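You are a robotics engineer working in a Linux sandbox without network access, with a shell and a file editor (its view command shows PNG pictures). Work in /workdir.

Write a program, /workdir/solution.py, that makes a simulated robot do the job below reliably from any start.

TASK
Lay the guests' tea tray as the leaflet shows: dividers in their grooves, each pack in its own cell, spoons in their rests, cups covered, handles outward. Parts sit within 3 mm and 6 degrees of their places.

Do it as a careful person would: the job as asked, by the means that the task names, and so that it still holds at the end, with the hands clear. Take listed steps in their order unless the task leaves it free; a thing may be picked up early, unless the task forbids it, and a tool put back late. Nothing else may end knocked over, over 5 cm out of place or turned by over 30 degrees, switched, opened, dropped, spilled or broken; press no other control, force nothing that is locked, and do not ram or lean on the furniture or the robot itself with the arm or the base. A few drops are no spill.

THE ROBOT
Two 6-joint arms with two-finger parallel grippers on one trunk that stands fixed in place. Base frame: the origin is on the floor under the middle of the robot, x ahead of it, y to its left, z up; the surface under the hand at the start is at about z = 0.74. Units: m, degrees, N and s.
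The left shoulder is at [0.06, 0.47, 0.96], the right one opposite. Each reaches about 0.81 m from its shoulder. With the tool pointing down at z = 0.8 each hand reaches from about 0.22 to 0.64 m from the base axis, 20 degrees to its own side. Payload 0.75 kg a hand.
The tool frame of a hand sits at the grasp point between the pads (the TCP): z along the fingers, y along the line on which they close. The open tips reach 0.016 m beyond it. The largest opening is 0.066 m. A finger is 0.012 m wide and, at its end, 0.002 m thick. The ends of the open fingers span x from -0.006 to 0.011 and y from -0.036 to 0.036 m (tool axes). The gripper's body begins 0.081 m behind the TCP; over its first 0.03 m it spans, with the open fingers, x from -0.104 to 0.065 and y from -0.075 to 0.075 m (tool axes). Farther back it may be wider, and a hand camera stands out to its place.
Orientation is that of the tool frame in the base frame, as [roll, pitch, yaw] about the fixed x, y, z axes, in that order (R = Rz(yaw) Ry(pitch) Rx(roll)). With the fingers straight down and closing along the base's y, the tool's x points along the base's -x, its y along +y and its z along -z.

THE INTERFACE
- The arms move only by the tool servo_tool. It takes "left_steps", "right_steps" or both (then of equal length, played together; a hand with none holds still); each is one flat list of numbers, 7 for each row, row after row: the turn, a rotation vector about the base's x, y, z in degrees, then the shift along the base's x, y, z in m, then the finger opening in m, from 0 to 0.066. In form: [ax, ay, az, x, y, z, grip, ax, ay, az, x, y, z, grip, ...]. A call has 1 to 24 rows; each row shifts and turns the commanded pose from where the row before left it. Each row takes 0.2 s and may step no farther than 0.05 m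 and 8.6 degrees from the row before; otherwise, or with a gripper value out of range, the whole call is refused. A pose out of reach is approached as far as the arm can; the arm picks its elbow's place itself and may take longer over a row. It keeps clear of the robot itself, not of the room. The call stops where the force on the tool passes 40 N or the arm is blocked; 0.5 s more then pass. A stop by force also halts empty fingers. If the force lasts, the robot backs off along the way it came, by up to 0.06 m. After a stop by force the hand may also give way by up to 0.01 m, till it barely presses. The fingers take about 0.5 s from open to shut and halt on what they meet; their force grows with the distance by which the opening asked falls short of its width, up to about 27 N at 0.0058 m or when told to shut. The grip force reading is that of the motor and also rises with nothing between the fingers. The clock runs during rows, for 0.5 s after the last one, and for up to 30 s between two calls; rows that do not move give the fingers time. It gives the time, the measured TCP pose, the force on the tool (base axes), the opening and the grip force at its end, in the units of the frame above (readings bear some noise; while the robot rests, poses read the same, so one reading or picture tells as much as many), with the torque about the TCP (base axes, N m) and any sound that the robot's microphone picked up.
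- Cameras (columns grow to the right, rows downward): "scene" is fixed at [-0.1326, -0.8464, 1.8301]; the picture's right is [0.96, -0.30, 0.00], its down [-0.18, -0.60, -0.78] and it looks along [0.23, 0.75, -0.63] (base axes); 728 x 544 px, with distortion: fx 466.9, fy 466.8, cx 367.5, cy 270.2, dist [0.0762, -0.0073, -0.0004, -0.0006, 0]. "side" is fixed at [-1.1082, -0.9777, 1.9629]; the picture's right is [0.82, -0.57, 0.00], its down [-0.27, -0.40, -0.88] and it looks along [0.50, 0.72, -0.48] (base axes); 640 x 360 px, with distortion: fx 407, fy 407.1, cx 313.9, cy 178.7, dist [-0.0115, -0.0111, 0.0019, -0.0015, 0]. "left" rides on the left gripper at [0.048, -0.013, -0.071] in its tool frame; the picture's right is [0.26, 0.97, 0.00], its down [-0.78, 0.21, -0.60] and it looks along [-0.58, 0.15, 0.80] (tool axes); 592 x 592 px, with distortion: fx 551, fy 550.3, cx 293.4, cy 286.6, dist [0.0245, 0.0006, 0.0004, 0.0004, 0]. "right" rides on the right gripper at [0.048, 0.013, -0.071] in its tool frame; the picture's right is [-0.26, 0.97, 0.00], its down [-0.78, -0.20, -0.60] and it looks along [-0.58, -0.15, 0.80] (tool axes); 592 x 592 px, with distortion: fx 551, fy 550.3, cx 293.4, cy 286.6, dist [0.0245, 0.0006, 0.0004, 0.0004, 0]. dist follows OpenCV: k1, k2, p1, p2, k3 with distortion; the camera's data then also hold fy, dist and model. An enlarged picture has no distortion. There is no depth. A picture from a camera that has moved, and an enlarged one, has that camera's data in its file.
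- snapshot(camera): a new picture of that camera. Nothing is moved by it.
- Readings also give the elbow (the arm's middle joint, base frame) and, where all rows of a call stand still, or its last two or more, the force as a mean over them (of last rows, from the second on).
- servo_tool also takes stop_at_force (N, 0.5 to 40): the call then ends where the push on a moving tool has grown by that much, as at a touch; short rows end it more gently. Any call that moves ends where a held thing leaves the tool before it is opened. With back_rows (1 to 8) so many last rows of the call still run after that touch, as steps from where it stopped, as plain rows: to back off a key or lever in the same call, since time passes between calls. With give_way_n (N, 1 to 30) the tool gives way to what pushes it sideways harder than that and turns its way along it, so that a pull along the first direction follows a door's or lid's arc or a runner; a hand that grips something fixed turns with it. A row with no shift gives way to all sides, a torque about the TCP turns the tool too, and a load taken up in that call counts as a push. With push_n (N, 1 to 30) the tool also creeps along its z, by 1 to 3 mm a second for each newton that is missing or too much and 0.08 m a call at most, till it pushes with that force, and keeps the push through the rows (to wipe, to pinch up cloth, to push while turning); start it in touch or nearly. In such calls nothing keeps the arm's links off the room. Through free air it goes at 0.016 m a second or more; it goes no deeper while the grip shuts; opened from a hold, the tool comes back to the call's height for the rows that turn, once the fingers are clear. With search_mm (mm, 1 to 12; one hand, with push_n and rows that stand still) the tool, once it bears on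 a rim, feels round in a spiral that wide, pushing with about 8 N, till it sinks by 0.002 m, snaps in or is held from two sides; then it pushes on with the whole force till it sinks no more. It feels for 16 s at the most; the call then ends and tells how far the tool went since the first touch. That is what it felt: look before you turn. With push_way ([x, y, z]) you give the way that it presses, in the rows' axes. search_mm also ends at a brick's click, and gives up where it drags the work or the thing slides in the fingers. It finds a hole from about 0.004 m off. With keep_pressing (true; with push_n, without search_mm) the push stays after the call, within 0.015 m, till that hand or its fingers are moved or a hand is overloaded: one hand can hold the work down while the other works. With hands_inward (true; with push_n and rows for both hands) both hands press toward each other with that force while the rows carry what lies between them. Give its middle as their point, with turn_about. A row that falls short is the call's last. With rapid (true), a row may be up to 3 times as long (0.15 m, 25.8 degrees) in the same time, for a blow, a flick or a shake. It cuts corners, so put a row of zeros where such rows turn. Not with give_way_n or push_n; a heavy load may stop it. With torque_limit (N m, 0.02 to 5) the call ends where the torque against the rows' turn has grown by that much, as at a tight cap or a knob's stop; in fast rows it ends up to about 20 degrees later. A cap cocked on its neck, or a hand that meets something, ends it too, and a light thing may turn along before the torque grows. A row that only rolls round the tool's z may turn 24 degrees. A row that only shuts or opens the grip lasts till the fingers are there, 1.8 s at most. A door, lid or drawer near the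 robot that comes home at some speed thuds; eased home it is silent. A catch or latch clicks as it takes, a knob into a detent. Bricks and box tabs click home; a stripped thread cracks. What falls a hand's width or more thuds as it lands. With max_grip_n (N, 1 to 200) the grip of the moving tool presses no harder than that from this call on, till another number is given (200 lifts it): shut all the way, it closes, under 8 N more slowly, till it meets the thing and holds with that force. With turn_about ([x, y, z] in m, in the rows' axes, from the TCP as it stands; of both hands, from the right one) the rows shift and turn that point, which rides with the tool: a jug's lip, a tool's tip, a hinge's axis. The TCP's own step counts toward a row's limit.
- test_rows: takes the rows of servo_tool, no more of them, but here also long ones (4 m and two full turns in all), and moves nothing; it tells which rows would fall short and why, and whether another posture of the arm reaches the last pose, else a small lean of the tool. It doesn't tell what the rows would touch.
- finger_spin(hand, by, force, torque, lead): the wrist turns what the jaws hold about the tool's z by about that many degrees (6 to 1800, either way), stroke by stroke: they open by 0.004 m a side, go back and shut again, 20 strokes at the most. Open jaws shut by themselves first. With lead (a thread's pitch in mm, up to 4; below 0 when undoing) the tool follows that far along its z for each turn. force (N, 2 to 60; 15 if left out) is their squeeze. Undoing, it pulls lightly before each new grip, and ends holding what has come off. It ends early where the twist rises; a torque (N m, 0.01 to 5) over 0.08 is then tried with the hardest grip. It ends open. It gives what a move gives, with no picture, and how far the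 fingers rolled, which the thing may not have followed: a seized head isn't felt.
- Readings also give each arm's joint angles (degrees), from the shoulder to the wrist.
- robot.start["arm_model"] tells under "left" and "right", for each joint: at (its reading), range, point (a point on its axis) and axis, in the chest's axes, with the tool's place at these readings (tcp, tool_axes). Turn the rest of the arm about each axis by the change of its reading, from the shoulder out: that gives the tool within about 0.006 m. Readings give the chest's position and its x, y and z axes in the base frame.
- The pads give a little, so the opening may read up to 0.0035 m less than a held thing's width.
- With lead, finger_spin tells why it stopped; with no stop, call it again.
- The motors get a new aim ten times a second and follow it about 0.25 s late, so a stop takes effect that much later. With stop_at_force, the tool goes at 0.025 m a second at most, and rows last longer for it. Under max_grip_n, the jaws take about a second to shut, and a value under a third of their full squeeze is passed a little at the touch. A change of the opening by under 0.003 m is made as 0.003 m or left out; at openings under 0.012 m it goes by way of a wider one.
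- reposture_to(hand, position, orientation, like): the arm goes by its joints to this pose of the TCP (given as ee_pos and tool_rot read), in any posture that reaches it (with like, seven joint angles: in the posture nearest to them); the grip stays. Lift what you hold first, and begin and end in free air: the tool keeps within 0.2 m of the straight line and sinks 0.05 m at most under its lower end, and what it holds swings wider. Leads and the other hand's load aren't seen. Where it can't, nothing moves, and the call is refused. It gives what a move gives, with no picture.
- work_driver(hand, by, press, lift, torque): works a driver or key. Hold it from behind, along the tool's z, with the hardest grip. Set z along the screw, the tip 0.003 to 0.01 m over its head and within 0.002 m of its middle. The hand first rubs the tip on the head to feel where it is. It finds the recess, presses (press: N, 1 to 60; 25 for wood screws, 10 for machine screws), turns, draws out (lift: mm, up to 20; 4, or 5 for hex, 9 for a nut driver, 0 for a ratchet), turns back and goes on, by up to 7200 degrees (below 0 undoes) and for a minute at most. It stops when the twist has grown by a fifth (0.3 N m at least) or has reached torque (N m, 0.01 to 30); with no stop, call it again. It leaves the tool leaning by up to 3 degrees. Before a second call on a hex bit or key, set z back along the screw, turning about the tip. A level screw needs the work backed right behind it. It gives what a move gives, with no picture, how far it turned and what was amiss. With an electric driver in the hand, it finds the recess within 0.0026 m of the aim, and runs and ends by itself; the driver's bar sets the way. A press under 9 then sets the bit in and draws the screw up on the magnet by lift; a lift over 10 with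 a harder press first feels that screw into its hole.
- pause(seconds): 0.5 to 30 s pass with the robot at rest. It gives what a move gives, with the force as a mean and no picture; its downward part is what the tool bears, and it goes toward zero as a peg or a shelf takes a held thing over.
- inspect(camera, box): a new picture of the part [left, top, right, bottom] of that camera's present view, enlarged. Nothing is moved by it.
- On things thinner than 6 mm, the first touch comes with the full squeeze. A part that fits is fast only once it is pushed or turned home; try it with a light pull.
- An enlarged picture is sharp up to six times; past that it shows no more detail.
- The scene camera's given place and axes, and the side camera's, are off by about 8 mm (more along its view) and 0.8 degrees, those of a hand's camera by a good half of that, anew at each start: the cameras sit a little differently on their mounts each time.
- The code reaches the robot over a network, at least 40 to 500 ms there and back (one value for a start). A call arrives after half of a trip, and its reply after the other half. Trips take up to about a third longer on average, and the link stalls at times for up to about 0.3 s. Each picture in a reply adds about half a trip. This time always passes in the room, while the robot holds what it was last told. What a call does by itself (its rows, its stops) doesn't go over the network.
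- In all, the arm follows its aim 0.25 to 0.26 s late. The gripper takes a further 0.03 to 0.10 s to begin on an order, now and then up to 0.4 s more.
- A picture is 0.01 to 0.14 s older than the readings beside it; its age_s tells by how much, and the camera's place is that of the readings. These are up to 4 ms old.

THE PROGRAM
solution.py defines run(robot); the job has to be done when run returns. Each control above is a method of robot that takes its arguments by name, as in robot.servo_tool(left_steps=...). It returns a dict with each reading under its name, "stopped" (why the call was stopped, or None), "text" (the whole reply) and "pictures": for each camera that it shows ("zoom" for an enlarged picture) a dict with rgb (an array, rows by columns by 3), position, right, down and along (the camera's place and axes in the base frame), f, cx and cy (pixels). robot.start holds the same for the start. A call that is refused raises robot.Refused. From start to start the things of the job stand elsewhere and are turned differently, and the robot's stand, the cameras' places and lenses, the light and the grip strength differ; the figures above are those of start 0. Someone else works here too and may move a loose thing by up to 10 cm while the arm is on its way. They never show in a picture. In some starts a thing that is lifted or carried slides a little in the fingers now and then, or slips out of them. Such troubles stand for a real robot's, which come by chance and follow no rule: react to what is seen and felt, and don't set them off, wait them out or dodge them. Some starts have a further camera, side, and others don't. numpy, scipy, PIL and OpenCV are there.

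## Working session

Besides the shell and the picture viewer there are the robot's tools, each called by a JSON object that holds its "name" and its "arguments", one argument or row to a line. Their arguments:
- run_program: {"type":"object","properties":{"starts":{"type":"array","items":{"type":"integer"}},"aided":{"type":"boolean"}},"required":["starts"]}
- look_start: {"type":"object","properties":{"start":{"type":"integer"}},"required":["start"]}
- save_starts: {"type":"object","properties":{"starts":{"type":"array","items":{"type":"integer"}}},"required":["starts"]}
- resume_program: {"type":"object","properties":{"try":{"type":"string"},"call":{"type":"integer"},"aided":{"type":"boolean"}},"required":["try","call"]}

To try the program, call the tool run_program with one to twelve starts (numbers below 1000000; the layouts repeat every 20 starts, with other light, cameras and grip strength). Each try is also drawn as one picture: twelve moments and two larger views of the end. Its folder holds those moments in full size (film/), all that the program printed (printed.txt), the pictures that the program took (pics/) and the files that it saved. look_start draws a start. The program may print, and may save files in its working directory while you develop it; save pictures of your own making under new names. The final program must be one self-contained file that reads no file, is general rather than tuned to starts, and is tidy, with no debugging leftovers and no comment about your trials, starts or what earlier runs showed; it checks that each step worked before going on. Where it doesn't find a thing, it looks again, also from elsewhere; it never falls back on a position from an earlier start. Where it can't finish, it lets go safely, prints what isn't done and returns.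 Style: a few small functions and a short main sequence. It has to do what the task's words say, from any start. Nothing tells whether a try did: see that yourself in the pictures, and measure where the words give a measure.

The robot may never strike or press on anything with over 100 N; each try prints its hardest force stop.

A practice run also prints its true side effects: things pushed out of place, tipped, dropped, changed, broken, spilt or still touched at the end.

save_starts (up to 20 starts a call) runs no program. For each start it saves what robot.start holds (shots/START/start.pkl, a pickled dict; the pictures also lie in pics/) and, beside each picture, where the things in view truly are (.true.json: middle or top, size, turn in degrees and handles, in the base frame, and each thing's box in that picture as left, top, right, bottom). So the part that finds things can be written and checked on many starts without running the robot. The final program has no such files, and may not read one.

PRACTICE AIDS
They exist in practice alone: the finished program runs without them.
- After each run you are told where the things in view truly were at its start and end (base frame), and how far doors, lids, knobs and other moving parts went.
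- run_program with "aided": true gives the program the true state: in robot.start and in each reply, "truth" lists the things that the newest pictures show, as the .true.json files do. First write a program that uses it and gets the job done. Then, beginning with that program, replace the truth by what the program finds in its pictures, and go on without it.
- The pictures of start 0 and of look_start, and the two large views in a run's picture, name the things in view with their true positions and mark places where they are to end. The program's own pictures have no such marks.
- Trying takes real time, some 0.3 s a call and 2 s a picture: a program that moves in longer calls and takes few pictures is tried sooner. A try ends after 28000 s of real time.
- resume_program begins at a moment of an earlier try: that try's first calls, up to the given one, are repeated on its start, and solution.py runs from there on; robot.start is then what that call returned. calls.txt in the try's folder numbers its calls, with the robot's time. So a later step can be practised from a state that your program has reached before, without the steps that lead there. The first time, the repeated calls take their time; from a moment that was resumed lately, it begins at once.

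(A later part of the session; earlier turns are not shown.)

```bash
cd /workdir && cat src/f_calibrate.py src/g_find.py
```

```text
# ---------------------------------------------------------------- calibration

AREA = (0.2, 0.76), (-0.56, 0.72)
STAGES = ((12, 8, 5, 3, 2), spread(2, 10)), ((6, 4, 2, 1), spread(1, 4)), ((2, 1, 1), spread(0.5, 2))


def calibrate_camera(arm, views):
    """Finds the camera's seat from the fingers' outline, and its colour cast from the table."""
    still = copy.copy(views[0])
    still.rgb = np.minimum(np.sort([view.rgb for view in views], 0)[-2], 110)
    still.pose, still.blind = arm.given_mount, 0 * still.blind
    fits = [fit(fingers(66), shift(*start), [still], (12, 8, 5, 3, 2, 1, 1), spread(0.4, 5))
            for start in itertools.product((-6 * MM, 0, 6 * MM), repeat=3)]
    arm.mount = inv(max(fits, key=lambda f: f[1])[0]) @ arm.given_mount
    arm.lens.pose = arm.mount
    arm.lens.mask(fingers(66), np.eye(4), 1 * MM)
    tints = []
    for view in views:
        view.pose, view.blind = arm.camera(view), arm.lens.blind
        pixels = view.project(grid((0.3, 0.7), (-0.5, 0.6), 0.01, TABLE))
        u, v = pixels[view.shows(pixels)].astype(int).T
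        tints.append(cv2.blur(view.rgb, (5, 5))[v, u] + 1.0)
    tints = np.vstack(tints)
    tints = tints[tints[:, 1] > 30] / tints[tints[:, 1] > 30, 1:2]
    arm.cast = np.float32(np.median(tints[tints[:, 0] < np.percentile(tints[:, 0], 35)], 0) / (0.83, 1, 0.84))


def align_views(arms, views):
    """Rough joint offsets: those with which all views show the wood in the same places."""
    points = grid(*AREA, 0.012, TABLE + 0.014)

    def disagreement(x, woods):
        values = []
        for view, wood in zip(views, woods):
            view.arm.errors[:6] = x.reshape(-1, 6)[arms.index(view.arm)]
            view.pose = view.arm.camera(view)
            values.append(cv2.remap(wood, np.float32(view.project(points) / 2), None, cv2.INTER_LINEAR))
        wood, seen = np.moveaxis(values, -1, 0)
        mean = wood.sum(0) / (seen.sum(0) + 1e-3)
        return np.r_[(wood - mean * seen).ravel(), x / np.tile(ERROR_SPREAD[:6], 2)]

    x = np.zeros(12)
    for blur in (12, 5):
        woods = []
        for view in views:
            seen = np.pad(view.blind[16:-16:2, 16:-16:2] == 0, 8)
            woods.append(cv2.GaussianBlur(np.float32(np.dstack([view.coloured("wood") & seen, seen])), (0, 0), blur))
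        for _ in range(5):
            r = disagreement(x, woods)
            J = np.array([disagreement(x + 0.2 * e, woods) - r for e in np.eye(12)]).T / 0.2
            x = x - np.linalg.solve(J.T @ J, J.T @ r)
    disagreement(x, woods)


def find_slab(views, shape, ys, yaws, taken=()):
    """The pose on the table at which a wooden slab best covers the wood, and the table lies round it."""
    step, points = 0.005, grid(*AREA, 0.005, TABLE + 0.014)
    evidence = np.float32(votes(views, "wood", points) - votes(views, "table", points))
    for other, T in taken:
        evidence[other.depth(moved(inv(T), points - (0, 0, 0.01)).reshape(-1, 3)).reshape(evidence.shape) > 0] = -0.3
    best = []
    for yaw in yaws:
        local = moved(turn("z", -yaw), grid((-0.25, 0.251), (-0.25, 0.251), step))[..., :2]
        outside = (abs(local) - shape.corners[:, :2].max(0)).max(-1)
        template = np.float32(np.clip(-outside / step, -1, 1) * np.where(abs(outside) < 0.02, 1, 0.3 * (outside < 0)))
        match = cv2.filter2D(evidence, -1, template, borderType=cv2.BORDER_CONSTANT)
        match[(points[..., 1] < ys[0]) | (points[..., 1] > ys[1])] = -np.inf
        best.append((match.max(), yaw, *points.reshape(-1, 3)[match.argmax(), :2]))
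    _, yaw, x, y = max(best)
    return shift(x, y, TABLE) @ turn("z", yaw)


def find_fixtures(views):
    """Rough poses of the tray, the board with the rack and the board with the spoons."""
    T = find_slab(views, TRAY, (-0.15, 0.27), range(0, 180, 3))
    found = [(TRAY, max(T, T @ turn("z", 180), key=lambda T: sum(fit(TRAY, T, [view], *STAGES[0])[1] for view in views)))]
    for shape, ys in ((RACK_BOARD, (0.2, 0.7)), (SPOON_BOARD, (-0.55, -0.05))):
        found.append((shape, find_slab(views, shape, ys, range(-135, -45, 3), found)))
    return found


def bundle(arms, views, fixtures, reaches, freedom):
    """Fits the fixtures in each view, then the arms' errors and the fixtures' poses to all these fits."""
    sightings = []
    for view, (k, (shape, T)) in itertools.product(views, enumerate(fixtures)):
        seen, score, information = fit(shape, T, [view], reaches, freedom)
        if score > 0.2:
            doubt = inv(information - np.diag(0.99 * freedom ** -2.0)) * 4 + np.diag(spread(0.1, 0.4) ** 2)
            sightings.append((views.index(view), k, inv(seen) @ view.pose, np.linalg.cholesky(inv(doubt)).T))

    def state(x):
        for arm, errors in zip(arms, x[:36].reshape(2, 18)):
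            arm.errors = errors * ERROR_SPREAD
        for view in views:
            view.pose = view.arm.camera(view)
        return [(shape, shift(dx / 100, dy / 100) @ T @ turn("z", yaw)) for (shape, T), (dx, dy, yaw) in zip(fixtures, x[36:].reshape(-1, 3))]

    def misfit(x):
        poses = state(x)
        return np.array([root @ untwist(back @ inv(views[i].pose) @ poses[k][1]) for i, k, back, root in sightings])

    x = np.r_[np.ravel([arm.errors / ERROR_SPREAD for arm in arms]), np.zeros(3 * len(fixtures))]
    prior = np.diag(np.where(np.arange(len(x)) < 36, 1, 0.01))
    r = misfit(x)
    J = np.stack([misfit(x + 0.01 * e) - r for e in np.eye(len(x))], -1) / 0.01
    for scale in (100, 30, 10, 5, 3, 3, 3):
        weighted = J / (1 + (norm(r) / scale) ** 2)[:, None, None]
        x = x - np.linalg.solve(np.einsum("nij,nik->jk", weighted, J) + prior, np.einsum("nij,ni->j", weighted, r) + prior @ x)
        r = misfit(x)
    return state(x), norm(r)


# ---------------------------------------------------------------- finding the parts

class Kind:
    """What parts of one kind share.

    rests: the ways it can lie. twins: its symmetry. squeeze: the grip's force. rim: how far it goes into its place.
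    holds: grips as width, frames whose y is the closing line, the point pinched (millimetres) and a cost.
    """

    def __init__(self, shape, rests, twins, squeeze, rim, holds):
        self.shape, self.twins, self.squeeze, self.rim, self.holds = shape, np.array(twins), squeeze, rim * MM, holds
        low, high = shape.corners.min(0), shape.corners.max(0)
        self.middle, self.thin = np.array([0, 0, high[2] / 2]), min(high - low) < 6 * MM
        self.rests = np.array(rests) @ shift(*-self.middle)
        self.rests[:, 2, 3] -= moved(self.rests, shape.corners)[..., 2].min(1)
        cloud = np.random.default_rng(0).uniform(low, high, (1500, 3))
        self.inside = cloud[shape.depth(cloud) > 0][:120]


UPRIGHT, HALF_TURNS, ANY_TURN = np.eye(4), turn("z", [0, 180]), turn("z", range(0, 360, 15))
ALONG, ACROSS = turn("z", [0]), turn("z", [90])
DIVIDERS = Kind(DIVIDER, turn("y", [90, 0]), [*HALF_TURNS, *HALF_TURNS @ shift(z=48 * MM) @ turn("y", 180)], 27, 30,
                [(56.5, ALONG, (0, 0, 41), 0), (56.5, ALONG, (0, 0, 44), 0.5), (3.7, ACROSS, (0, 0, 41), 3)])
PACKS = Kind(PACK, [UPRIGHT, turn("y", 90), turn("x", 90)], HALF_TURNS, 20, 48,
             [(48, ALONG, (0, 0, 50), 0), (48, ALONG, (0, 0, 58), 0.3), (48, ALONG, (0, 0, 33), 0.5),
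              (32, ACROSS, (0, 0, 52), 1), (32, ACROSS, (0, 0, 60), 1.3)])
BOTTLES = Kind(BOTTLE, turn("y", [0, 90]), ANY_TURN, 27, 10, [(52.2, ALONG, (0, 0, 85), 0), (30, ALONG, (0, 0, 135), 2)])
MILKS = Kind(MILK, turn("y", [0, 80, 180]), ANY_TURN, 14, 10, [(34.5, ALONG, (0, 0, 19), 0), (34.5, ALONG, (0, 0, 23), 0.4)])
SPOONS = Kind(SPOON, turn("y", [0, 180, 90, 270]), [UPRIGHT], 27, 6,
              [*[(9, ACROSS @ HALF_TURNS, (0, y, 3), cost) for y, cost in ((0, 0), (-10, 0.2), (-22, 0.8))],
               (3, turn("x", [90, 270]), (0, 0, 1.5), 3)])
CUPS = Kind(CUP, turn("x", [0, 90, 180]), [UPRIGHT], 27, 10, [(60, ANY_TURN, (0, 0, 52), 0)])
COVERS = Kind(COVER, turn("y", [0, 140]), ANY_TURN, 27, 6, [(16, ALONG, (0, 0, 22), 0), (16, ALONG, (0, 0, 25), 0.5)])

Step = collections.namedtuple("Step", "names kind colours side places")


def places(*rows):
    return [shift(x * MM, y * MM, z * MM) @ turn("z", yaw) for x, y, z, yaw in rows]


STEPS = [  # the leaflet's steps; places in the tray's frame
    Step(["divider"] * 3, DIVIDERS, ["wood"] * 3, "left", places(*[(x, 76, 20, 0) for x in (-114, -76, -38)])),
    Step(["green tea", "breakfast tea", "coffee", "sugar"], PACKS, ["green", "red", "purple", "yellow"], "left",
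         places(*[(x, 76, 20, 0) for x in (-133, -95, -57, -19)])),
    Step(["bottle"], BOTTLES, ["blue and white"], "right", places((110, 68, 10, 0))),
    Step(["milk"] * 2, MILKS, ["blue and white"] * 2, "left", places((0, -18, 10, 0), (0, -78, 10, 0))),
    Step(["spoon"] * 2, SPOONS, ["white"] * 2, "right", places((-50, -45.5, 32, 0), (50, -45.5, 32, 0))),
    Step(["cup"] * 2, CUPS, ["white"] * 2, "right", places((-108, -40, 10, 180), (108, -40, 10, 0))),
    Step(["cover"] * 2, COVERS, ["teal"] * 2, "right", places((-108, -40, 70, 0), (108, -40, 70, 0)))]


def likely_spots(kind, colour, views, points, others):
    """Where a patch of the colour and of about the part's size stands out, the clearest first."""
    spots, size = [], np.sqrt(kind.inside[:, :2].var(0).mean()) / 0.005
    for rest in kind.rests[:2]:
        height, capped = moved(rest, kind.inside)[:, 2].max(), colour == "blue and white" and rest[2, 2] == 1
        share = np.float32(votes(views, "blue" if capped else colour, points + (0, 0, height * (1 if capped else 0.6))))
        contrast = cv2.GaussianBlur(share, (0, 0), 0.7 * size) - cv2.GaussianBlur(share, (0, 0), 2 * size)
        peaks = (contrast == cv2.dilate(contrast, np.ones((7, 7)))) & (contrast > 0.04)
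        spots += zip(contrast[peaks] * (1 + capped), points[peaks])
    kept = []
    for _, spot in sorted(spots, key=lambda s: -s[0]):
        taken = any(shape.depth(moved(inv(T), spot + np.outer((0.01, 0.025), (0, 0, 1)))).max() > -4 * MM for shape, T, _ in others)
        if not taken and all(norm(spot - other) > 0.012 for other in kept):
            kept.append(spot)
    return kept


def likely_outlines(kind, views, points):
    """Poses in which a thin part's outline meets most of the edges that nothing known accounts for."""
    guesses = []
    for rest in kind.rests:
        share = np.float32(votes(views, "strange", points + (0, 0, moved(rest, kind.inside)[:, 2].max())))
        for T in turn("z", range(0, 360, 4)) @ rest:
            template = np.zeros((65, 65), np.float32)
            cv2.polylines(template, [cv2.convexHull(np.int32(moved(T, hull)[:, 1::-1] / (2 * MM) + 32.5)) for hull in kind.shape.hulls], True, 1)
            match = cv2.filter2D(share, -1, template / (template.sum() + 20), borderType=cv2.BORDER_CONSTANT)
            guesses.append((match.max(), shift(*points.reshape(-1, 3)[match.argmax()]) @ T))
    return distinct(kind, [T for _, T in sorted(guesses, key=lambda guess: -guess[0])[:60]])


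def apart(kind, A, B):
    """How far the shape moves from one pose to another, its symmetry aside."""
    return norm(moved(A @ kind.twins, kind.inside[:30]) - moved(B, kind.inside[:30])).mean(-1).min()


def distinct(kind, poses):
    kept = []
    for T in poses:
        if all(apart(kind, T, other) > 3 * MM for other in kept):
            kept.append(T)
    return kept


def best_views(views, point, count):
    """Near views of a point, from directions well apart."""
    views, chosen = [v for v in views if v.shows(v.project(point + 0.015 * np.r_[np.eye(3), -np.eye(3)])).all()], []
    while views and len(chosen) < count:
        rays = np.array([view.pose[:3, 3] - point for view in chosen + views])
        gaps = norm(unit(rays[len(chosen):, None]) - unit(rays[:len(chosen)])).min(1, initial=1)
        chosen.append(views.pop(np.argmax((0.15 + gaps) / norm(rays[len(chosen):]))))
    return chosen


def turned_to_handle(T, views, others):
    def likeness(T):
        edges = fit(CUP_HANDLE, T, views, (1.5,), spread((0.1, 0.1, 3), 0.1), [*others, (CUP, T, -2 * MM)])[1]
        return edges + 0.5 * votes(views, "white", moved(T, CUP_HANDLE.corners[::6])).mean()
    return max(T @ turn("z", range(0, 360, 8)), key=likeness)


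def turned_to_label(T, views, others):
    """A pack bears its lettering on the upper half of its narrow faces."""
    def lettering(T):
        total = 0.0
        for view, s in itertools.product(views, (-1, 1)):
            face = T @ shift(y=s * 24 * MM) @ turn("x", 90)
            points, eye = moved(face, grid((-0.012, 0.0121), (0.037, 0.0591), 0.001)), view.pose[:3, 3]
            hidden = any(shape.hides(moved(inv(at), points[::6, ::6].reshape(-1, 3)), moved(inv(at), eye[None])[0], 0).any() for shape, at, _ in others)
            if unit(eye - face[:3, 3]) @ T[:3, 1] * s > 0.15 and view.shows(view.project(points)).all() and not hidden:
                patch = cv2.remap(view.rgb, np.float32(view.project(points)), None, cv2.INTER_LINEAR).mean(2)
                total += (patch - cv2.blur(patch, (7, 1))).std() / (patch.mean() + 10)
        return total
    return max(T, T @ shift(z=66 * MM) @ turn("x", 180), key=lettering)


def likeness(kind, colour, views, T, edges):
    return edges * np.sqrt(votes(views, colour, moved(T, kind.inside)).mean())


def identify(kind, colour, all_views, spot, others):
    """The part's best pose near a spot on the ground, with a score from its edges and its colour."""
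    views = best_views(all_views, spot + kind.middle / 2, 5)
    if len(views) < 2:
        return 0.0, None
    stencils = [view.stencil(colour) for view in views]
    poses = distinct(kind, (shift(*spot) @ turn("z", range(0, 360, 30))[:, None] @ kind.rests).reshape(-1, 4, 4))
    plain = fit(kind.shape, poses[0], views, (8, 6, 4), spread(4, 6), others)[0]
    for pictures, reaches, keep in ((stencils, (10, 7, 4), 10), (stencils, (4, 2), 6), (views, (4, 2, 1, 1), 1)):
        fits = sorted((fit(kind.shape, T, pictures, reaches, spread(6, 6), others) for T in poses), key=lambda f: -f[1])
        poses = distinct(kind, [f[0] for f in fits])[:keep] + [plain]
    views, T = best_views(all_views, spot + kind.middle / 2, 9), poses[0]
    if kind is CUPS:
        T = turned_to_handle(T, views, others)
    if kind is PACKS:
        T = turned_to_label(T, views, others)
    T, score, _ = fit(kind.shape, T, views, (2, 1, 1), spread(4, 3), others)
    return likeness(kind, colour, views, T, score), T
```

```bash
cd /workdir && cat src/h_plan.py src/i_world.py
```

```text
# ---------------------------------------------------------------- grips, obstacles and plans

PINCH, TIP_CORNERS = np.array([4.5, 0, 8]) * MM, np.array([(-0.3, 0, 15), (9.5, 0, 15)]) * MM
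BACK, SPARE, CARRY_COST = 0.07, 11, 4.0
MARGINS, BEYOND_EDGE = (1, 3, 6, 10, 16), 0.002
SPOON_ROLLS = np.array([0, -12, 12, -24, 24, -48, 48])  # a spoon let go aslant drops flat

Grips = collections.namedtuple("Grips", "tool width cost press")
Carry = collections.namedtuple("Carry", "cost arm start grip width press end settle")


def skin(hulls, step):
    """Points spread over the surfaces of convex pieces."""
    points = []
    for hull in hulls:
        planes = ConvexHull(hull).equations
        axes = [np.linspace(a, b, int((b - a) / step) + 2) for a, b in zip(hull.min(0), hull.max(0))]
        p = np.stack(np.meshgrid(*axes), -1).reshape(-1, 3)
        p = p[abs((p @ planes[:, :3].T + planes[:, 3]).max(1)) < 0.7 * step]
        for _ in range(3):
            beyond = p @ planes[:, :3].T + planes[:, 3]
            p = p - planes[beyond.argmax(1), :3] * beyond.max(1)[:, None]
        points.append(p)
    return np.vstack(points)


@functools.cache
def hand(gap):
    """Points on the hand with its fingers this many millimetres apart."""
    hulls = fingers(gap).hulls
    return np.vstack([skin(hulls[::2], 6 * MM), skin(hulls[1::2], 14 * MM), skin(PALM.hulls, 22 * MM)])


def opening(width):
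    return min(66, round(width + SPARE))


@functools.cache
def grips(kind):
    """Tool poses in the part's frame at which the hand clears the part.

    A thin part that lies flat is taken with the very tips, which are then pressed down on the ground.
    """
    rows = []
    for (width, frames, point, cost), lean in itertools.product(kind.holds, range(-176, 184, 8)):
        for G in shift(*np.multiply(point, MM)) @ frames @ turn("y", 180 + lean) @ shift(*-PINCH):
            points = hand(opening(width))
            if (kind.shape.depth(moved(G, points)) < np.where(points[:, 2] > -0.04, -1 * MM, -5 * MM)).all():
                rows.append((G, width, cost, 0))
                for rest in kind.rests if kind.thin else ():
                    lack = 2.5 * MM - moved(rest @ G, TIP_CORNERS)[:, 2].min()
                    if lack > 0 and tilt(rest @ G) > 130:
                        rows.append((shift(*lack * rest[2, :3]) @ G, width, cost + 1, 3.5 * MM))
    return Grips(*map(np.array, zip(*rows)))


def cells(points):
    return np.clip((points[..., :2] - np.array(AREA)[:, 0]) / MM, 0, np.ptp(AREA, axis=1) / MM - 2).round().astype(np.int32)


def paint(heights, things):
    for hull in sorted((moved(T, hull) for shape, T in things for hull in shape.hulls), key=lambda h: h[:, 2].max()):
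        cv2.fillConvexPoly(heights, cv2.convexHull(cells(hull)[:, ::-1]), hull[:, 2].max())
    return heights


def disc(radius):
    return cv2.getStructuringElement(cv2.MORPH_ELLIPSE, (2 * radius + 1,) * 2)


def bare_ground(views, things):
    """Heights without the job's things: whatever else is not seen to be table counts as an obstacle."""
    points = grid(*AREA, 4 * MM, TABLE)
    size = np.round(np.ptp(AREA, axis=1)[::-1] / MM).astype(int)
    unknown = cv2.resize(np.float32(votes(views, "table", points)), size) < 0.2
    known = cv2.dilate(paint(np.zeros(unknown.shape, np.float32), things), disc(12)) > 0
    x = AREA[0][0] + np.arange(size[1])[:, None] * MM
    other = cv2.morphologyEx(np.uint8(unknown & ~known), cv2.MORPH_OPEN, disc(9))
    front = percentile_filter((x * other * (x < 0.33)).max(0), 65, 400)
    return np.float32(TABLE + np.where(x <= front, BEYOND_EDGE, other * np.interp(x, (0.7, 0.8), (0.022, 0.12))))


class Terrain:
    """The heights of all that stands on the table, and the same grown by each margin."""

    def __init__(self, ground, things, shunned=()):
        self.heights, self.shunned = paint(ground.copy(), things), shunned
        self.grown = np.array([cv2.dilate(self.heights, disc(m)) + np.float32(m * MM) for m in MARGINS])

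    def lack(self, points, level):
        """How far a set of points would have to rise to keep a margin from everything."""
        at = cells(points)
        return (self.grown[level, at[..., 0], at[..., 1]] - points[..., 2]).max(-1)

    def supports(self, area, step):
        """A grid of points on whatever a thing would come to lie on."""
        points = grid(*area, step)
        at = cells(points)
        points[..., 2] = percentile_filter(self.heights[at[..., 0], at[..., 1]], 65, round(0.025 / step))
        return points

    def crowding(self, tools, points):
        """The cost of the hand's nearness to other things (its tips may come nearest) and to poses that have failed."""
        level, cost = np.digitize(-points[:, 2], (0.0, 0.05)), np.zeros(len(tools))
        for first in range(0, len(tools), 200):
            body = moved(tools[first:first + 200], points)
            passed = sum(self.lack(body, level + k) < 0 for k in range(3))
            cost[first:first + 200] = np.array([np.inf, 1.2, 0.3, 0])[passed]
        return cost + sum(3 * np.exp(-((tools - T) ** 2 @ (3, 3, 3, 1000)).sum(1)) for T in self.shunned)

    def level_spots(self, tray, radius, spacing):
        """Places where a part of this radius (millimetres) can stand for a while, densest between the arms."""
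        heights = self.heights[::3, ::3].copy()
        for x, y, r in RECESSES:
            cv2.circle(heights, cells(moved(tray, np.array([[x, y, 0]]) * MM))[0, ::-1] // 3, r // 3 + 1, 0, -1)
        low, high = cv2.erode(heights, disc(radius // 3)), cv2.dilate(heights, disc(radius // 3 + 2))
        level = (high - low < MM) & (abs(high[..., None] - (TABLE, BOARD, TABLE + 0.02)) < 0.5 * MM).any(-1)
        points = np.c_[np.argwhere(level) * 3 * MM + np.array(AREA)[:, 0], high[level]]
        points = points[(points[:, 0] > 0.26) & (points[:, 0] < 0.58) & (abs(points[:, 1]) < 0.5)]
        spots = []
        while len(points):
            spots.append(points[norm(points[:, :2] - (0.3, 0)).argmin()])
            points = points[norm(points - spots[-1]) > spacing * (1 + 6 * abs(spots[-1][1]))]
        return shift(*np.reshape(spots, (-1, 3)).T)


def body_gap(tools):
    """The hand's distance from the beam on which the arms stand."""
    return norm(np.maximum(moved(tools, PALM.corners)[..., ::2] - (0.14, 0.8), 0)).min(-1)


def reach_cost(arm, tools):
    """The cost of the arm's posture at each tool pose: infinite where it cannot work there."""
    lean = 180 - tilt(tools)
    near = (lean < 62) & (norm(tools[..., :3, 3] - HAND * tools[..., :3, 2] - shoulder(arm.side)) < UPPER + FORE + 0.02)
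    T, cost = tools[near], np.full(lean.shape, np.inf, np.float32)
    q = arm.solve(T)
    room = np.min([slack(q), slack(arm.solve(T @ shift(z=-BACK))), slack(arm.solve(shift(z=0.05) @ T)) + 4], 0)
    posture = 8 / (np.maximum(room, 0) + 2) + (q[:, 3] / 90) ** 2 + 0.4 * (q[:, 5] / 120) ** 2
    cost[near] = np.where((room > 1) & (body_gap(T) > 0.062), (lean[near] / 35) ** 2 + posture, np.inf)
    return cost


def possible_stops(kind, start, vacant, tray, terrain):
    """Poses in which a part can be put down on its way: vacant places of its kind, and level ground."""
    stops = [T @ turn("z", yaw) for T in vacant for yaw in (range(0, 360, 30) if kind is CUPS else [0])]
    for rest in kind.rests[:1 if kind.thin or kind is COVERS or tilt(start) < 45 else 2 + (kind is PACKS)]:
        yaws = range(0, 360 // len(kind.twins) if rest[2, 2] == 1 else 360, 30)
        radius = int(np.percentile(norm(moved(rest, kind.inside)[:, :2]), 75) / MM)
        spots = terrain.level_spots(tray, min(radius, 24), 0.02 if len(yaws) == 1 else 0.035)
        poses = (spots[:, None] @ turn("z", yaws) @ rest).reshape(-1, 4, 4)
        stops += list(poses[terrain.lack(moved(poses, skin(kind.shape.hulls, 8 * MM)), 1) < 4.5 * MM])
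    return stops


def cheapest_way(picks, puts):
    """The cheapest chain of carries from pose 0 to pose 1, as its cost and rows of arm, grip, from and to."""
    to_go = np.where(np.arange(picks.shape[1]) == 1, 0, np.inf).astype(np.float32)
    for _ in range(4):
        onward = puts + to_go[:, None]
        totals = (picks + onward.min(1, keepdims=True)).swapaxes(0, 1)
        to_go = totals.min((1, 2)) + CARRY_COST
        to_go[1] = 0
    way, here = [], 0
    while here != 1 and len(way) < 4:
        a, g = np.unravel_index(totals[here].argmin(), totals[here].shape)
        way.append((a, g, here, onward[a, :, g].argmin()))
        here = way[-1][-1]
    return to_go[0] - CARRY_COST, way


def plan_carry(arms, kind, start, goal, stops, terrain):
    """The first carry on the cheapest way to the goal, which may lead over stops to change grip or hand."""
    grip, rolls = grips(kind), SPOON_ROLLS if kind is SPOONS else np.zeros(1)
    aslant = shift(z=abs(rolls) * MM / 12) @ turn("y", rolls)
    poses = np.array([start, goal, *stops])[:, None, None] @ aslant[:, None] @ kind.twins
    costs = np.array([[reach_cost(arm, T[:, :, None] @ grip.tool) for T in poses] for arm in arms])
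    costs += grip.cost + (rolls[:, None, None] / 18) ** 2
    picks, puts, checked = costs[:, :, 0].min(2), costs.min((2, 3)), set()
    brink = np.r_[0, 0, np.interp(poses[2:, 0, 0, 0, 3], (0.27, 0.33), (3, 0))].astype(np.float32)
    while True:
        cost, way = cheapest_way(picks, puts + brink[:, None])
        fresh = {(a, s) for a, _, *ends in way for s in ends} - checked
        if np.isinf(cost) or not fresh:
            break
        for a, s in fresh:
            for width in set(grip.width):
                usable = np.isfinite(costs[a, s]) & (grip.width == width)
                costs[a, s][usable] += terrain.crowding((poses[s, :, :, None] @ grip.tool)[usable], hand(opening(width)))
            picks[a, s], puts[a, s] = costs[a, s, 0].min(0), costs[a, s].min((0, 1))
        checked |= fresh
    a, g, _, s = way[0]
    roll, twin = divmod(costs[a, s, :, :, g].argmin(), len(kind.twins))
    return Carry(cost, arms[a], poses[0, 0, costs[a, 0, 0, :, g].argmin()], grip.tool[g], grip.width[g], grip.press[g],
                 poses[s, roll, twin], inv(aslant[roll]))


def route(arm, goal, terrain, body):
    """Legs to a tool pose: up, across as low as is safe, and down. It swerves from tall things and the table's edge."""
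    k, ways = np.arange(24), []
    elbow, wrist, read = links(arm.side, np.linspace(arm.angles, arm.solve(goal), len(k)))
    straight, forearm = arm.true(read), np.linspace(elbow[:, :3, 3], wrist[:, :3, 3], 16, axis=1) - (0, 0, 0.04)
    points = np.hstack([moved(straight, body), forearm])
    for swerve in (0, -0.15, 0.15, -0.3, 0.3, -0.45, 0.45):
        aside = np.outer(swerve * np.sin(np.pi * k / k[-1]), np.cross((0, 0, 1), (goal - arm.tool)[:3, 3]))
        lack = terrain.lack(points + aside[:, None], -1) + 4 * MM
        aside[:, 2] = (lack - 0.012 * (abs(k - k[:, None]) - 1).clip(0)).max(1).clip(0)
        tools = shift(*aside.T) @ straight
        q = np.unwrap(np.vstack([arm.angles, arm.solve(tools)]), period=360, axis=0)[1:]
        risks = tools[:, 2, 3] + 2 * (0.32 - tools[:, 0, 3]).clip(0) + 20 * (0.06 - body_gap(tools)).clip(0) + 0.1 * (2 - slack(q)).clip(0)
        ways.append((risks.mean() + 0.03 * abs(swerve), aside[[0, -1], 2], np.clip(q, JOINT_LOW, JOINT_HIGH)))
    _, (up, down), across = min(ways, key=lambda way: way[0])
    rise = [*arm.solve(shift(z=np.linspace(0, up, 4)[1:-1]) @ arm.tool).clip(JOINT_LOW, JOINT_HIGH), across[0]]
    fall = arm.solve(shift(z=np.linspace(down, 0, 4)[1:]) @ goal)
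    return [rise][:int(up > 0)] + [across[1:]] + [fall][:int(down > 0)]


def tray_costs(arms, trays):
    """How awkward the whole job is for each pose of the tray, if each step's parts come from its usual side."""
    total = np.zeros(len(trays))
    for step in STEPS:
        tools = np.array(step.places)[:, None, None] @ step.kind.twins[:, None] @ grips(step.kind).tool[grips(step.kind).cost < 2]
        steep = 180 - tilt(tools[0]) < (45 if len(step.kind.twins) < 5 else 30)
        cost = {arm.side: np.array([reach_cost(arm, T @ tools[:, steep]).min(1) for T in trays]) for arm in arms}
        own = cost.pop(step.side)
        over = cost.popitem()[1] + CARRY_COST + (own.min(1, keepdims=True) if step.kind.thin else 2)
        total += np.minimum(np.minimum(own, over), 40).sum(1)
    return total


def better_tray_pose(arms, tray, terrain):
    """Where to draw the tray so that the arms reach its places; it stays if little is gained."""
    outline, trays, prices = skin(TRAY.hulls[:1], 10 * MM) * (1, 1, 0), [tray], [0]
    for dx, dy in itertools.product(np.arange(0, -0.24, -0.015), np.arange(-0.12, 0.121, 0.015)):
        way, length = shift(*np.linspace((0, 0), (dx, dy), 10)[2:].T) @ tray, np.hypot(dx, dy)
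        at = cells(moved(way, outline))
        free = (terrain.grown[1, at[..., 0], at[..., 1]] < TABLE + 0.006).all()
        overhang = (terrain.heights[at[-1, :, 0], at[-1, :, 1]] > TABLE + MM).mean()
        if length > 0.03 and free and overhang < 0.1:
            trays.append(way[-1])
            prices.append(3 + 2 * (length > 0.048) + 15 * length + 100 * overhang)
    return trays[np.argmin(tray_costs(arms, trays) + prices)]


# ---------------------------------------------------------------- what is known of the table

GOOD, SURE = 0.36, 0.45
SEARCH_AREA = (0.24, 0.72), (-0.52, 0.66)
SEARCH_POINTS = list(itertools.product((0.37, 0.58), (-0.39, -0.17, 0.06, 0.29, 0.52)))


class Part:
    """A part with its pose (None while it is held or lost) and the place in the tray that it has been given."""

    def __init__(self, name, step, colour):
        self.name, self.kind, self.colour = name, step.kind, colour
        self.pose = self.place = None
        self.last_seen, self.given_up = np.array([0.5, -SIGN[step.side] * 0.35]), False

    def lose(self):
        self.last_seen, self.pose, self.place = self.pose[:2, 3], None, None


class Job:
    """The arms, where the tray, the boards and the parts are, and which places are in doubt."""

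    def __init__(self, robot):
        self.arms = [Arm(robot, side) for side in SIGN]
        self.parts = [Part(name, step, colour) for step in STEPS for name, colour in zip(step.names, step.colours)]
        self.fixtures, self.doubts, self.shunned = [], [], []
        self.ground, self.drawn_to = np.full(np.round(np.ptp(AREA, axis=1) / MM).astype(int), np.float32(TABLE)), np.eye(4)

    @property
    def tray(self):
        return self.fixtures[0][1]

    def standing(self, but=None):
        return [(part.kind.shape, part.pose) for part in self.parts if part is not but and part.pose is not None]

    def terrain(self, but=None):
        return Terrain(self.ground, self.fixtures + self.standing(but), self.shunned)

    def around(self, point, but=None):
        """The things that may hide something at a point."""
        return [(shape, T, -0.4 * MM) for shape, T in self.fixtures + self.standing(but) if norm(T[:2, 3] - point[:2]) < shape.radius + 0.1]

    def move_fixture(self, k, T):
        """Notes a new pose of the tray or a board, and of what stands on it."""
        shape, old = self.fixtures[k]
        T = shift(*T[:2, 3], TABLE) @ turn("z", heading(T))
        for part in self.parts:
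            if part.pose is not None and (abs((inv(old) @ part.pose)[:2, 3]) < shape.corners[:, :2].max(0)).all():
                part.pose = T @ inv(old) @ part.pose
        self.fixtures[k] = shape, T


def home(arm):
    return shift(0.25, -SIGN[arm.side] * 0.45, 1.08) @ turn("y", 180)


def park(arm, terrain):
    if norm((arm.tool - home(arm))[:3, 3]) > 0.04:
        arm.follow(route(arm, home(arm), terrain, hand(66)))
        arm.jump(home(arm))


def travel(job, arm, goal, load=()):
    """Takes the tool to a pose over everything, after the other hand has made room."""
    terrain = job.terrain()
    park(job.arms[arm is job.arms[0]], terrain)
    body = np.vstack([hand(round(arm.width / MM)), load]) if len(load) else hand(66)
    arm.follow(route(arm, goal, terrain, body), 0.7 if len(load) else 1)


def survey(job):
    """Looks over the whole table with both hands and calibrates them on what they see."""
    views = []
    for arm in job.arms:
        arm.jump(home(arm))
    for arm, ys in zip(job.arms, ((-0.12, 0.64), (-0.5, 0.25))):
        arm.lens.mask(fingers(66), arm.lens.pose @ inv(arm.mount), 2 * MM)
        points, own = grid((0.27, 0.74), ys, 0.05, TABLE + 0.04).reshape(-1, 3), []
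        for _ in range(9):
            arm.move(best_outlook(arm, points, own, 0.38), 1)
            own.append(arm.look())
        arm.move(home(arm), 1)
        calibrate_camera(arm, own)
        views += own
    align_views(job.arms, views)
    job.fixtures = find_fixtures(views)
    for reaches, freedom in STAGES:
        job.fixtures, misfits = bundle(job.arms, views, job.fixtures, reaches, freedom)
    note("calibrated", len(misfits), np.median(misfits), (misfits > 5).sum(), job.tray[:2, 3], heading(job.tray))  #D
    return views


def candidates(job, part, views, area):
    """Scored poses of a part: in its stands or by its outline if it is thin, else by its colour."""
    kind, known = part.kind, [(shape, T, 0) for shape, T in job.standing()]
    if not kind.thin:
        for spot in likely_spots(kind, part.colour, views, job.terrain().supports(area, 0.005), known)[:12]:
            yield identify(kind, part.colour, views, spot, known)
        return
    stands = (job.fixtures[1][1] @ shift(np.array([-75, 0, 75]) * MM, 0, 8 * MM) if kind is DIVIDERS
              else job.fixtures[2][1] @ shift(np.array([-90, -35]) * MM, -76 * MM, 20 * MM))
    for T in [*stands, *(job.tray @ place for step in STEPS if step.kind is kind for place in step.places)]:
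        if all(norm(T[:3, 3] - other[:3, 3]) > 0.012 for _, other, _ in known):
            T, score, _ = fit(kind.shape, T, best_views(views, T[:3, 3], 8), (6, 4, 2, 1, 1), spread(2, 3), job.around(T[:3, 3]))
            yield score * (score > SURE), T
    if area is not SEARCH_AREA:
        for view in views:
            view.mark_strange(job.fixtures, job.standing())
        guesses = likely_outlines(kind, views, job.terrain().supports(area, 0.002))[:14]
        fits = [fit(kind.shape, T, views, (8, 5, 3, 2, 1, 1), spread(8, 4), job.around(T[:3, 3])) for T in guesses]
        yield from sorted(((score, T) for T, score, _ in fits), key=lambda found: -found[0])


def locate_lost(job, views, area, enough):
    for part in sorted(job.parts, key=lambda part: part.kind is MILKS):
        for score, T in candidates(job, part, views, area) if part.pose is None else ():
            if score > enough and all(shape.depth(moved(inv(other) @ T, part.kind.inside)).max() < 3 * MM for shape, other in job.standing()):
                part.pose = T
                note(" located", part.name, score, T[:3, 3] * 1e3, tilt(T))  #D
                break


def look_over(job, area, count=4):
    """New views of an area, by the hand on whose side it lies."""
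    arm, views = job.arms[int(np.mean(area[1]) < 0.04)], []
    arm.gap, points = OPEN, grid(*area, 0.03, TABLE + 0.03).reshape(-1, 3)
    for _ in range(count):
        travel(job, arm, best_outlook(arm, points, views, 0.28))
        views.append(arm.look())
    return views


def refind_fixture(job, k, views):
    """Fits the tray or a board to views of it, wherever near its last place it now stands."""
    (shape, old), others = job.fixtures[k], [(shape, T, 1.5 * MM) for shape, T in job.standing()]
    rough = find_slab(views, shape, old[1, 3] + np.array([-0.12, 0.12]), heading(old) + np.arange(-30, 31, 2), job.fixtures[:k] + job.fixtures[k + 1:])
    fits = [fit(shape, T, views, (12, 8, 5, 3, 2, 1, 1), spread((0.01, 0.01, 4), (10, 10, 0.05)), others) for T in (old, rough)]
    T, score, _ = max(fits, key=lambda f: f[1])
    note(" fixture", k, [round(f[1], 2) for f in fits], dp(old, T))  #D
    if score > 0.3:
        job.move_fixture(k, T)


def review(job, point):
    """Looks over the surroundings of a point anew and brings up to date whatever stands there."""
    note("REVIEW", np.array(point))  #D
    area = np.array([np.clip(point[k] + np.array([-0.15, 0.15]), *SEARCH_AREA[k]) for k in (0, 1)])
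    views, (low, high) = look_over(job, area), area.T
    for k, (shape, T) in enumerate(job.fixtures):
        if (abs(T[:2, 3] - (low + high) / 2) < (high - low) / 2 + 0.06).all():
            refind_fixture(job, k, views)
    for part in job.parts:
        if part.pose is not None and ((low < part.pose[:2, 3]) & (part.pose[:2, 3] < high)).all():
            confirm(job, part, views)
    locate_lost(job, views, area, GOOD)
    keep("job", state(job))  #D


def confirm(job, part, views, rise=2):
    """Fits a part anew. If it should be in plain sight and is not there, it counts as lost."""
    shape, others = part.kind.shape, job.around(part.pose[:3, 3], part)
    reaches = (10, 6, 3, 2, 1.5) if len(views) == 1 else (5, 3, 2, 1, 1)
    T, score, _ = fit(shape, part.pose, views, reaches, spread(1, np.where(abs(part.pose[2, :3]) > 0.9, rise, 2)), others)
    samples = sum(len(view.outline(shape, T, others)[0]) for view in views)
    note("  confirm", part.name, score, samples, dp(part.pose, T))  #D
    if score > 0.3:
        part.pose = T
    elif samples > 30:
        part.lose()
    return score > 0.3


def recover(job):
    """Looks anew at each doubtful place, then farther and farther round for whatever is lost."""
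    while job.doubts:
        point = job.doubts[0]
        job.doubts = [other for other in job.doubts if norm(other - point) > 0.06]
        review(job, point)
    for part in job.parts:
        for point in sorted(SEARCH_POINTS, key=lambda point: norm(point - part.last_seen)):
            if part.pose is None and not part.given_up:
                review(job, point)
        part.given_up = part.pose is None


def take_stock(job):
    """Finds everything on the table, and marks what else stands there as an obstacle."""
    views = survey(job)
    locate_lost(job, views, SEARCH_AREA, SURE)
    job.ground = bare_ground(views, job.fixtures + job.standing())
    recover(job)
    job.ground = bare_ground(views, job.fixtures + job.standing())
    keep("job", state(job))  #D
```

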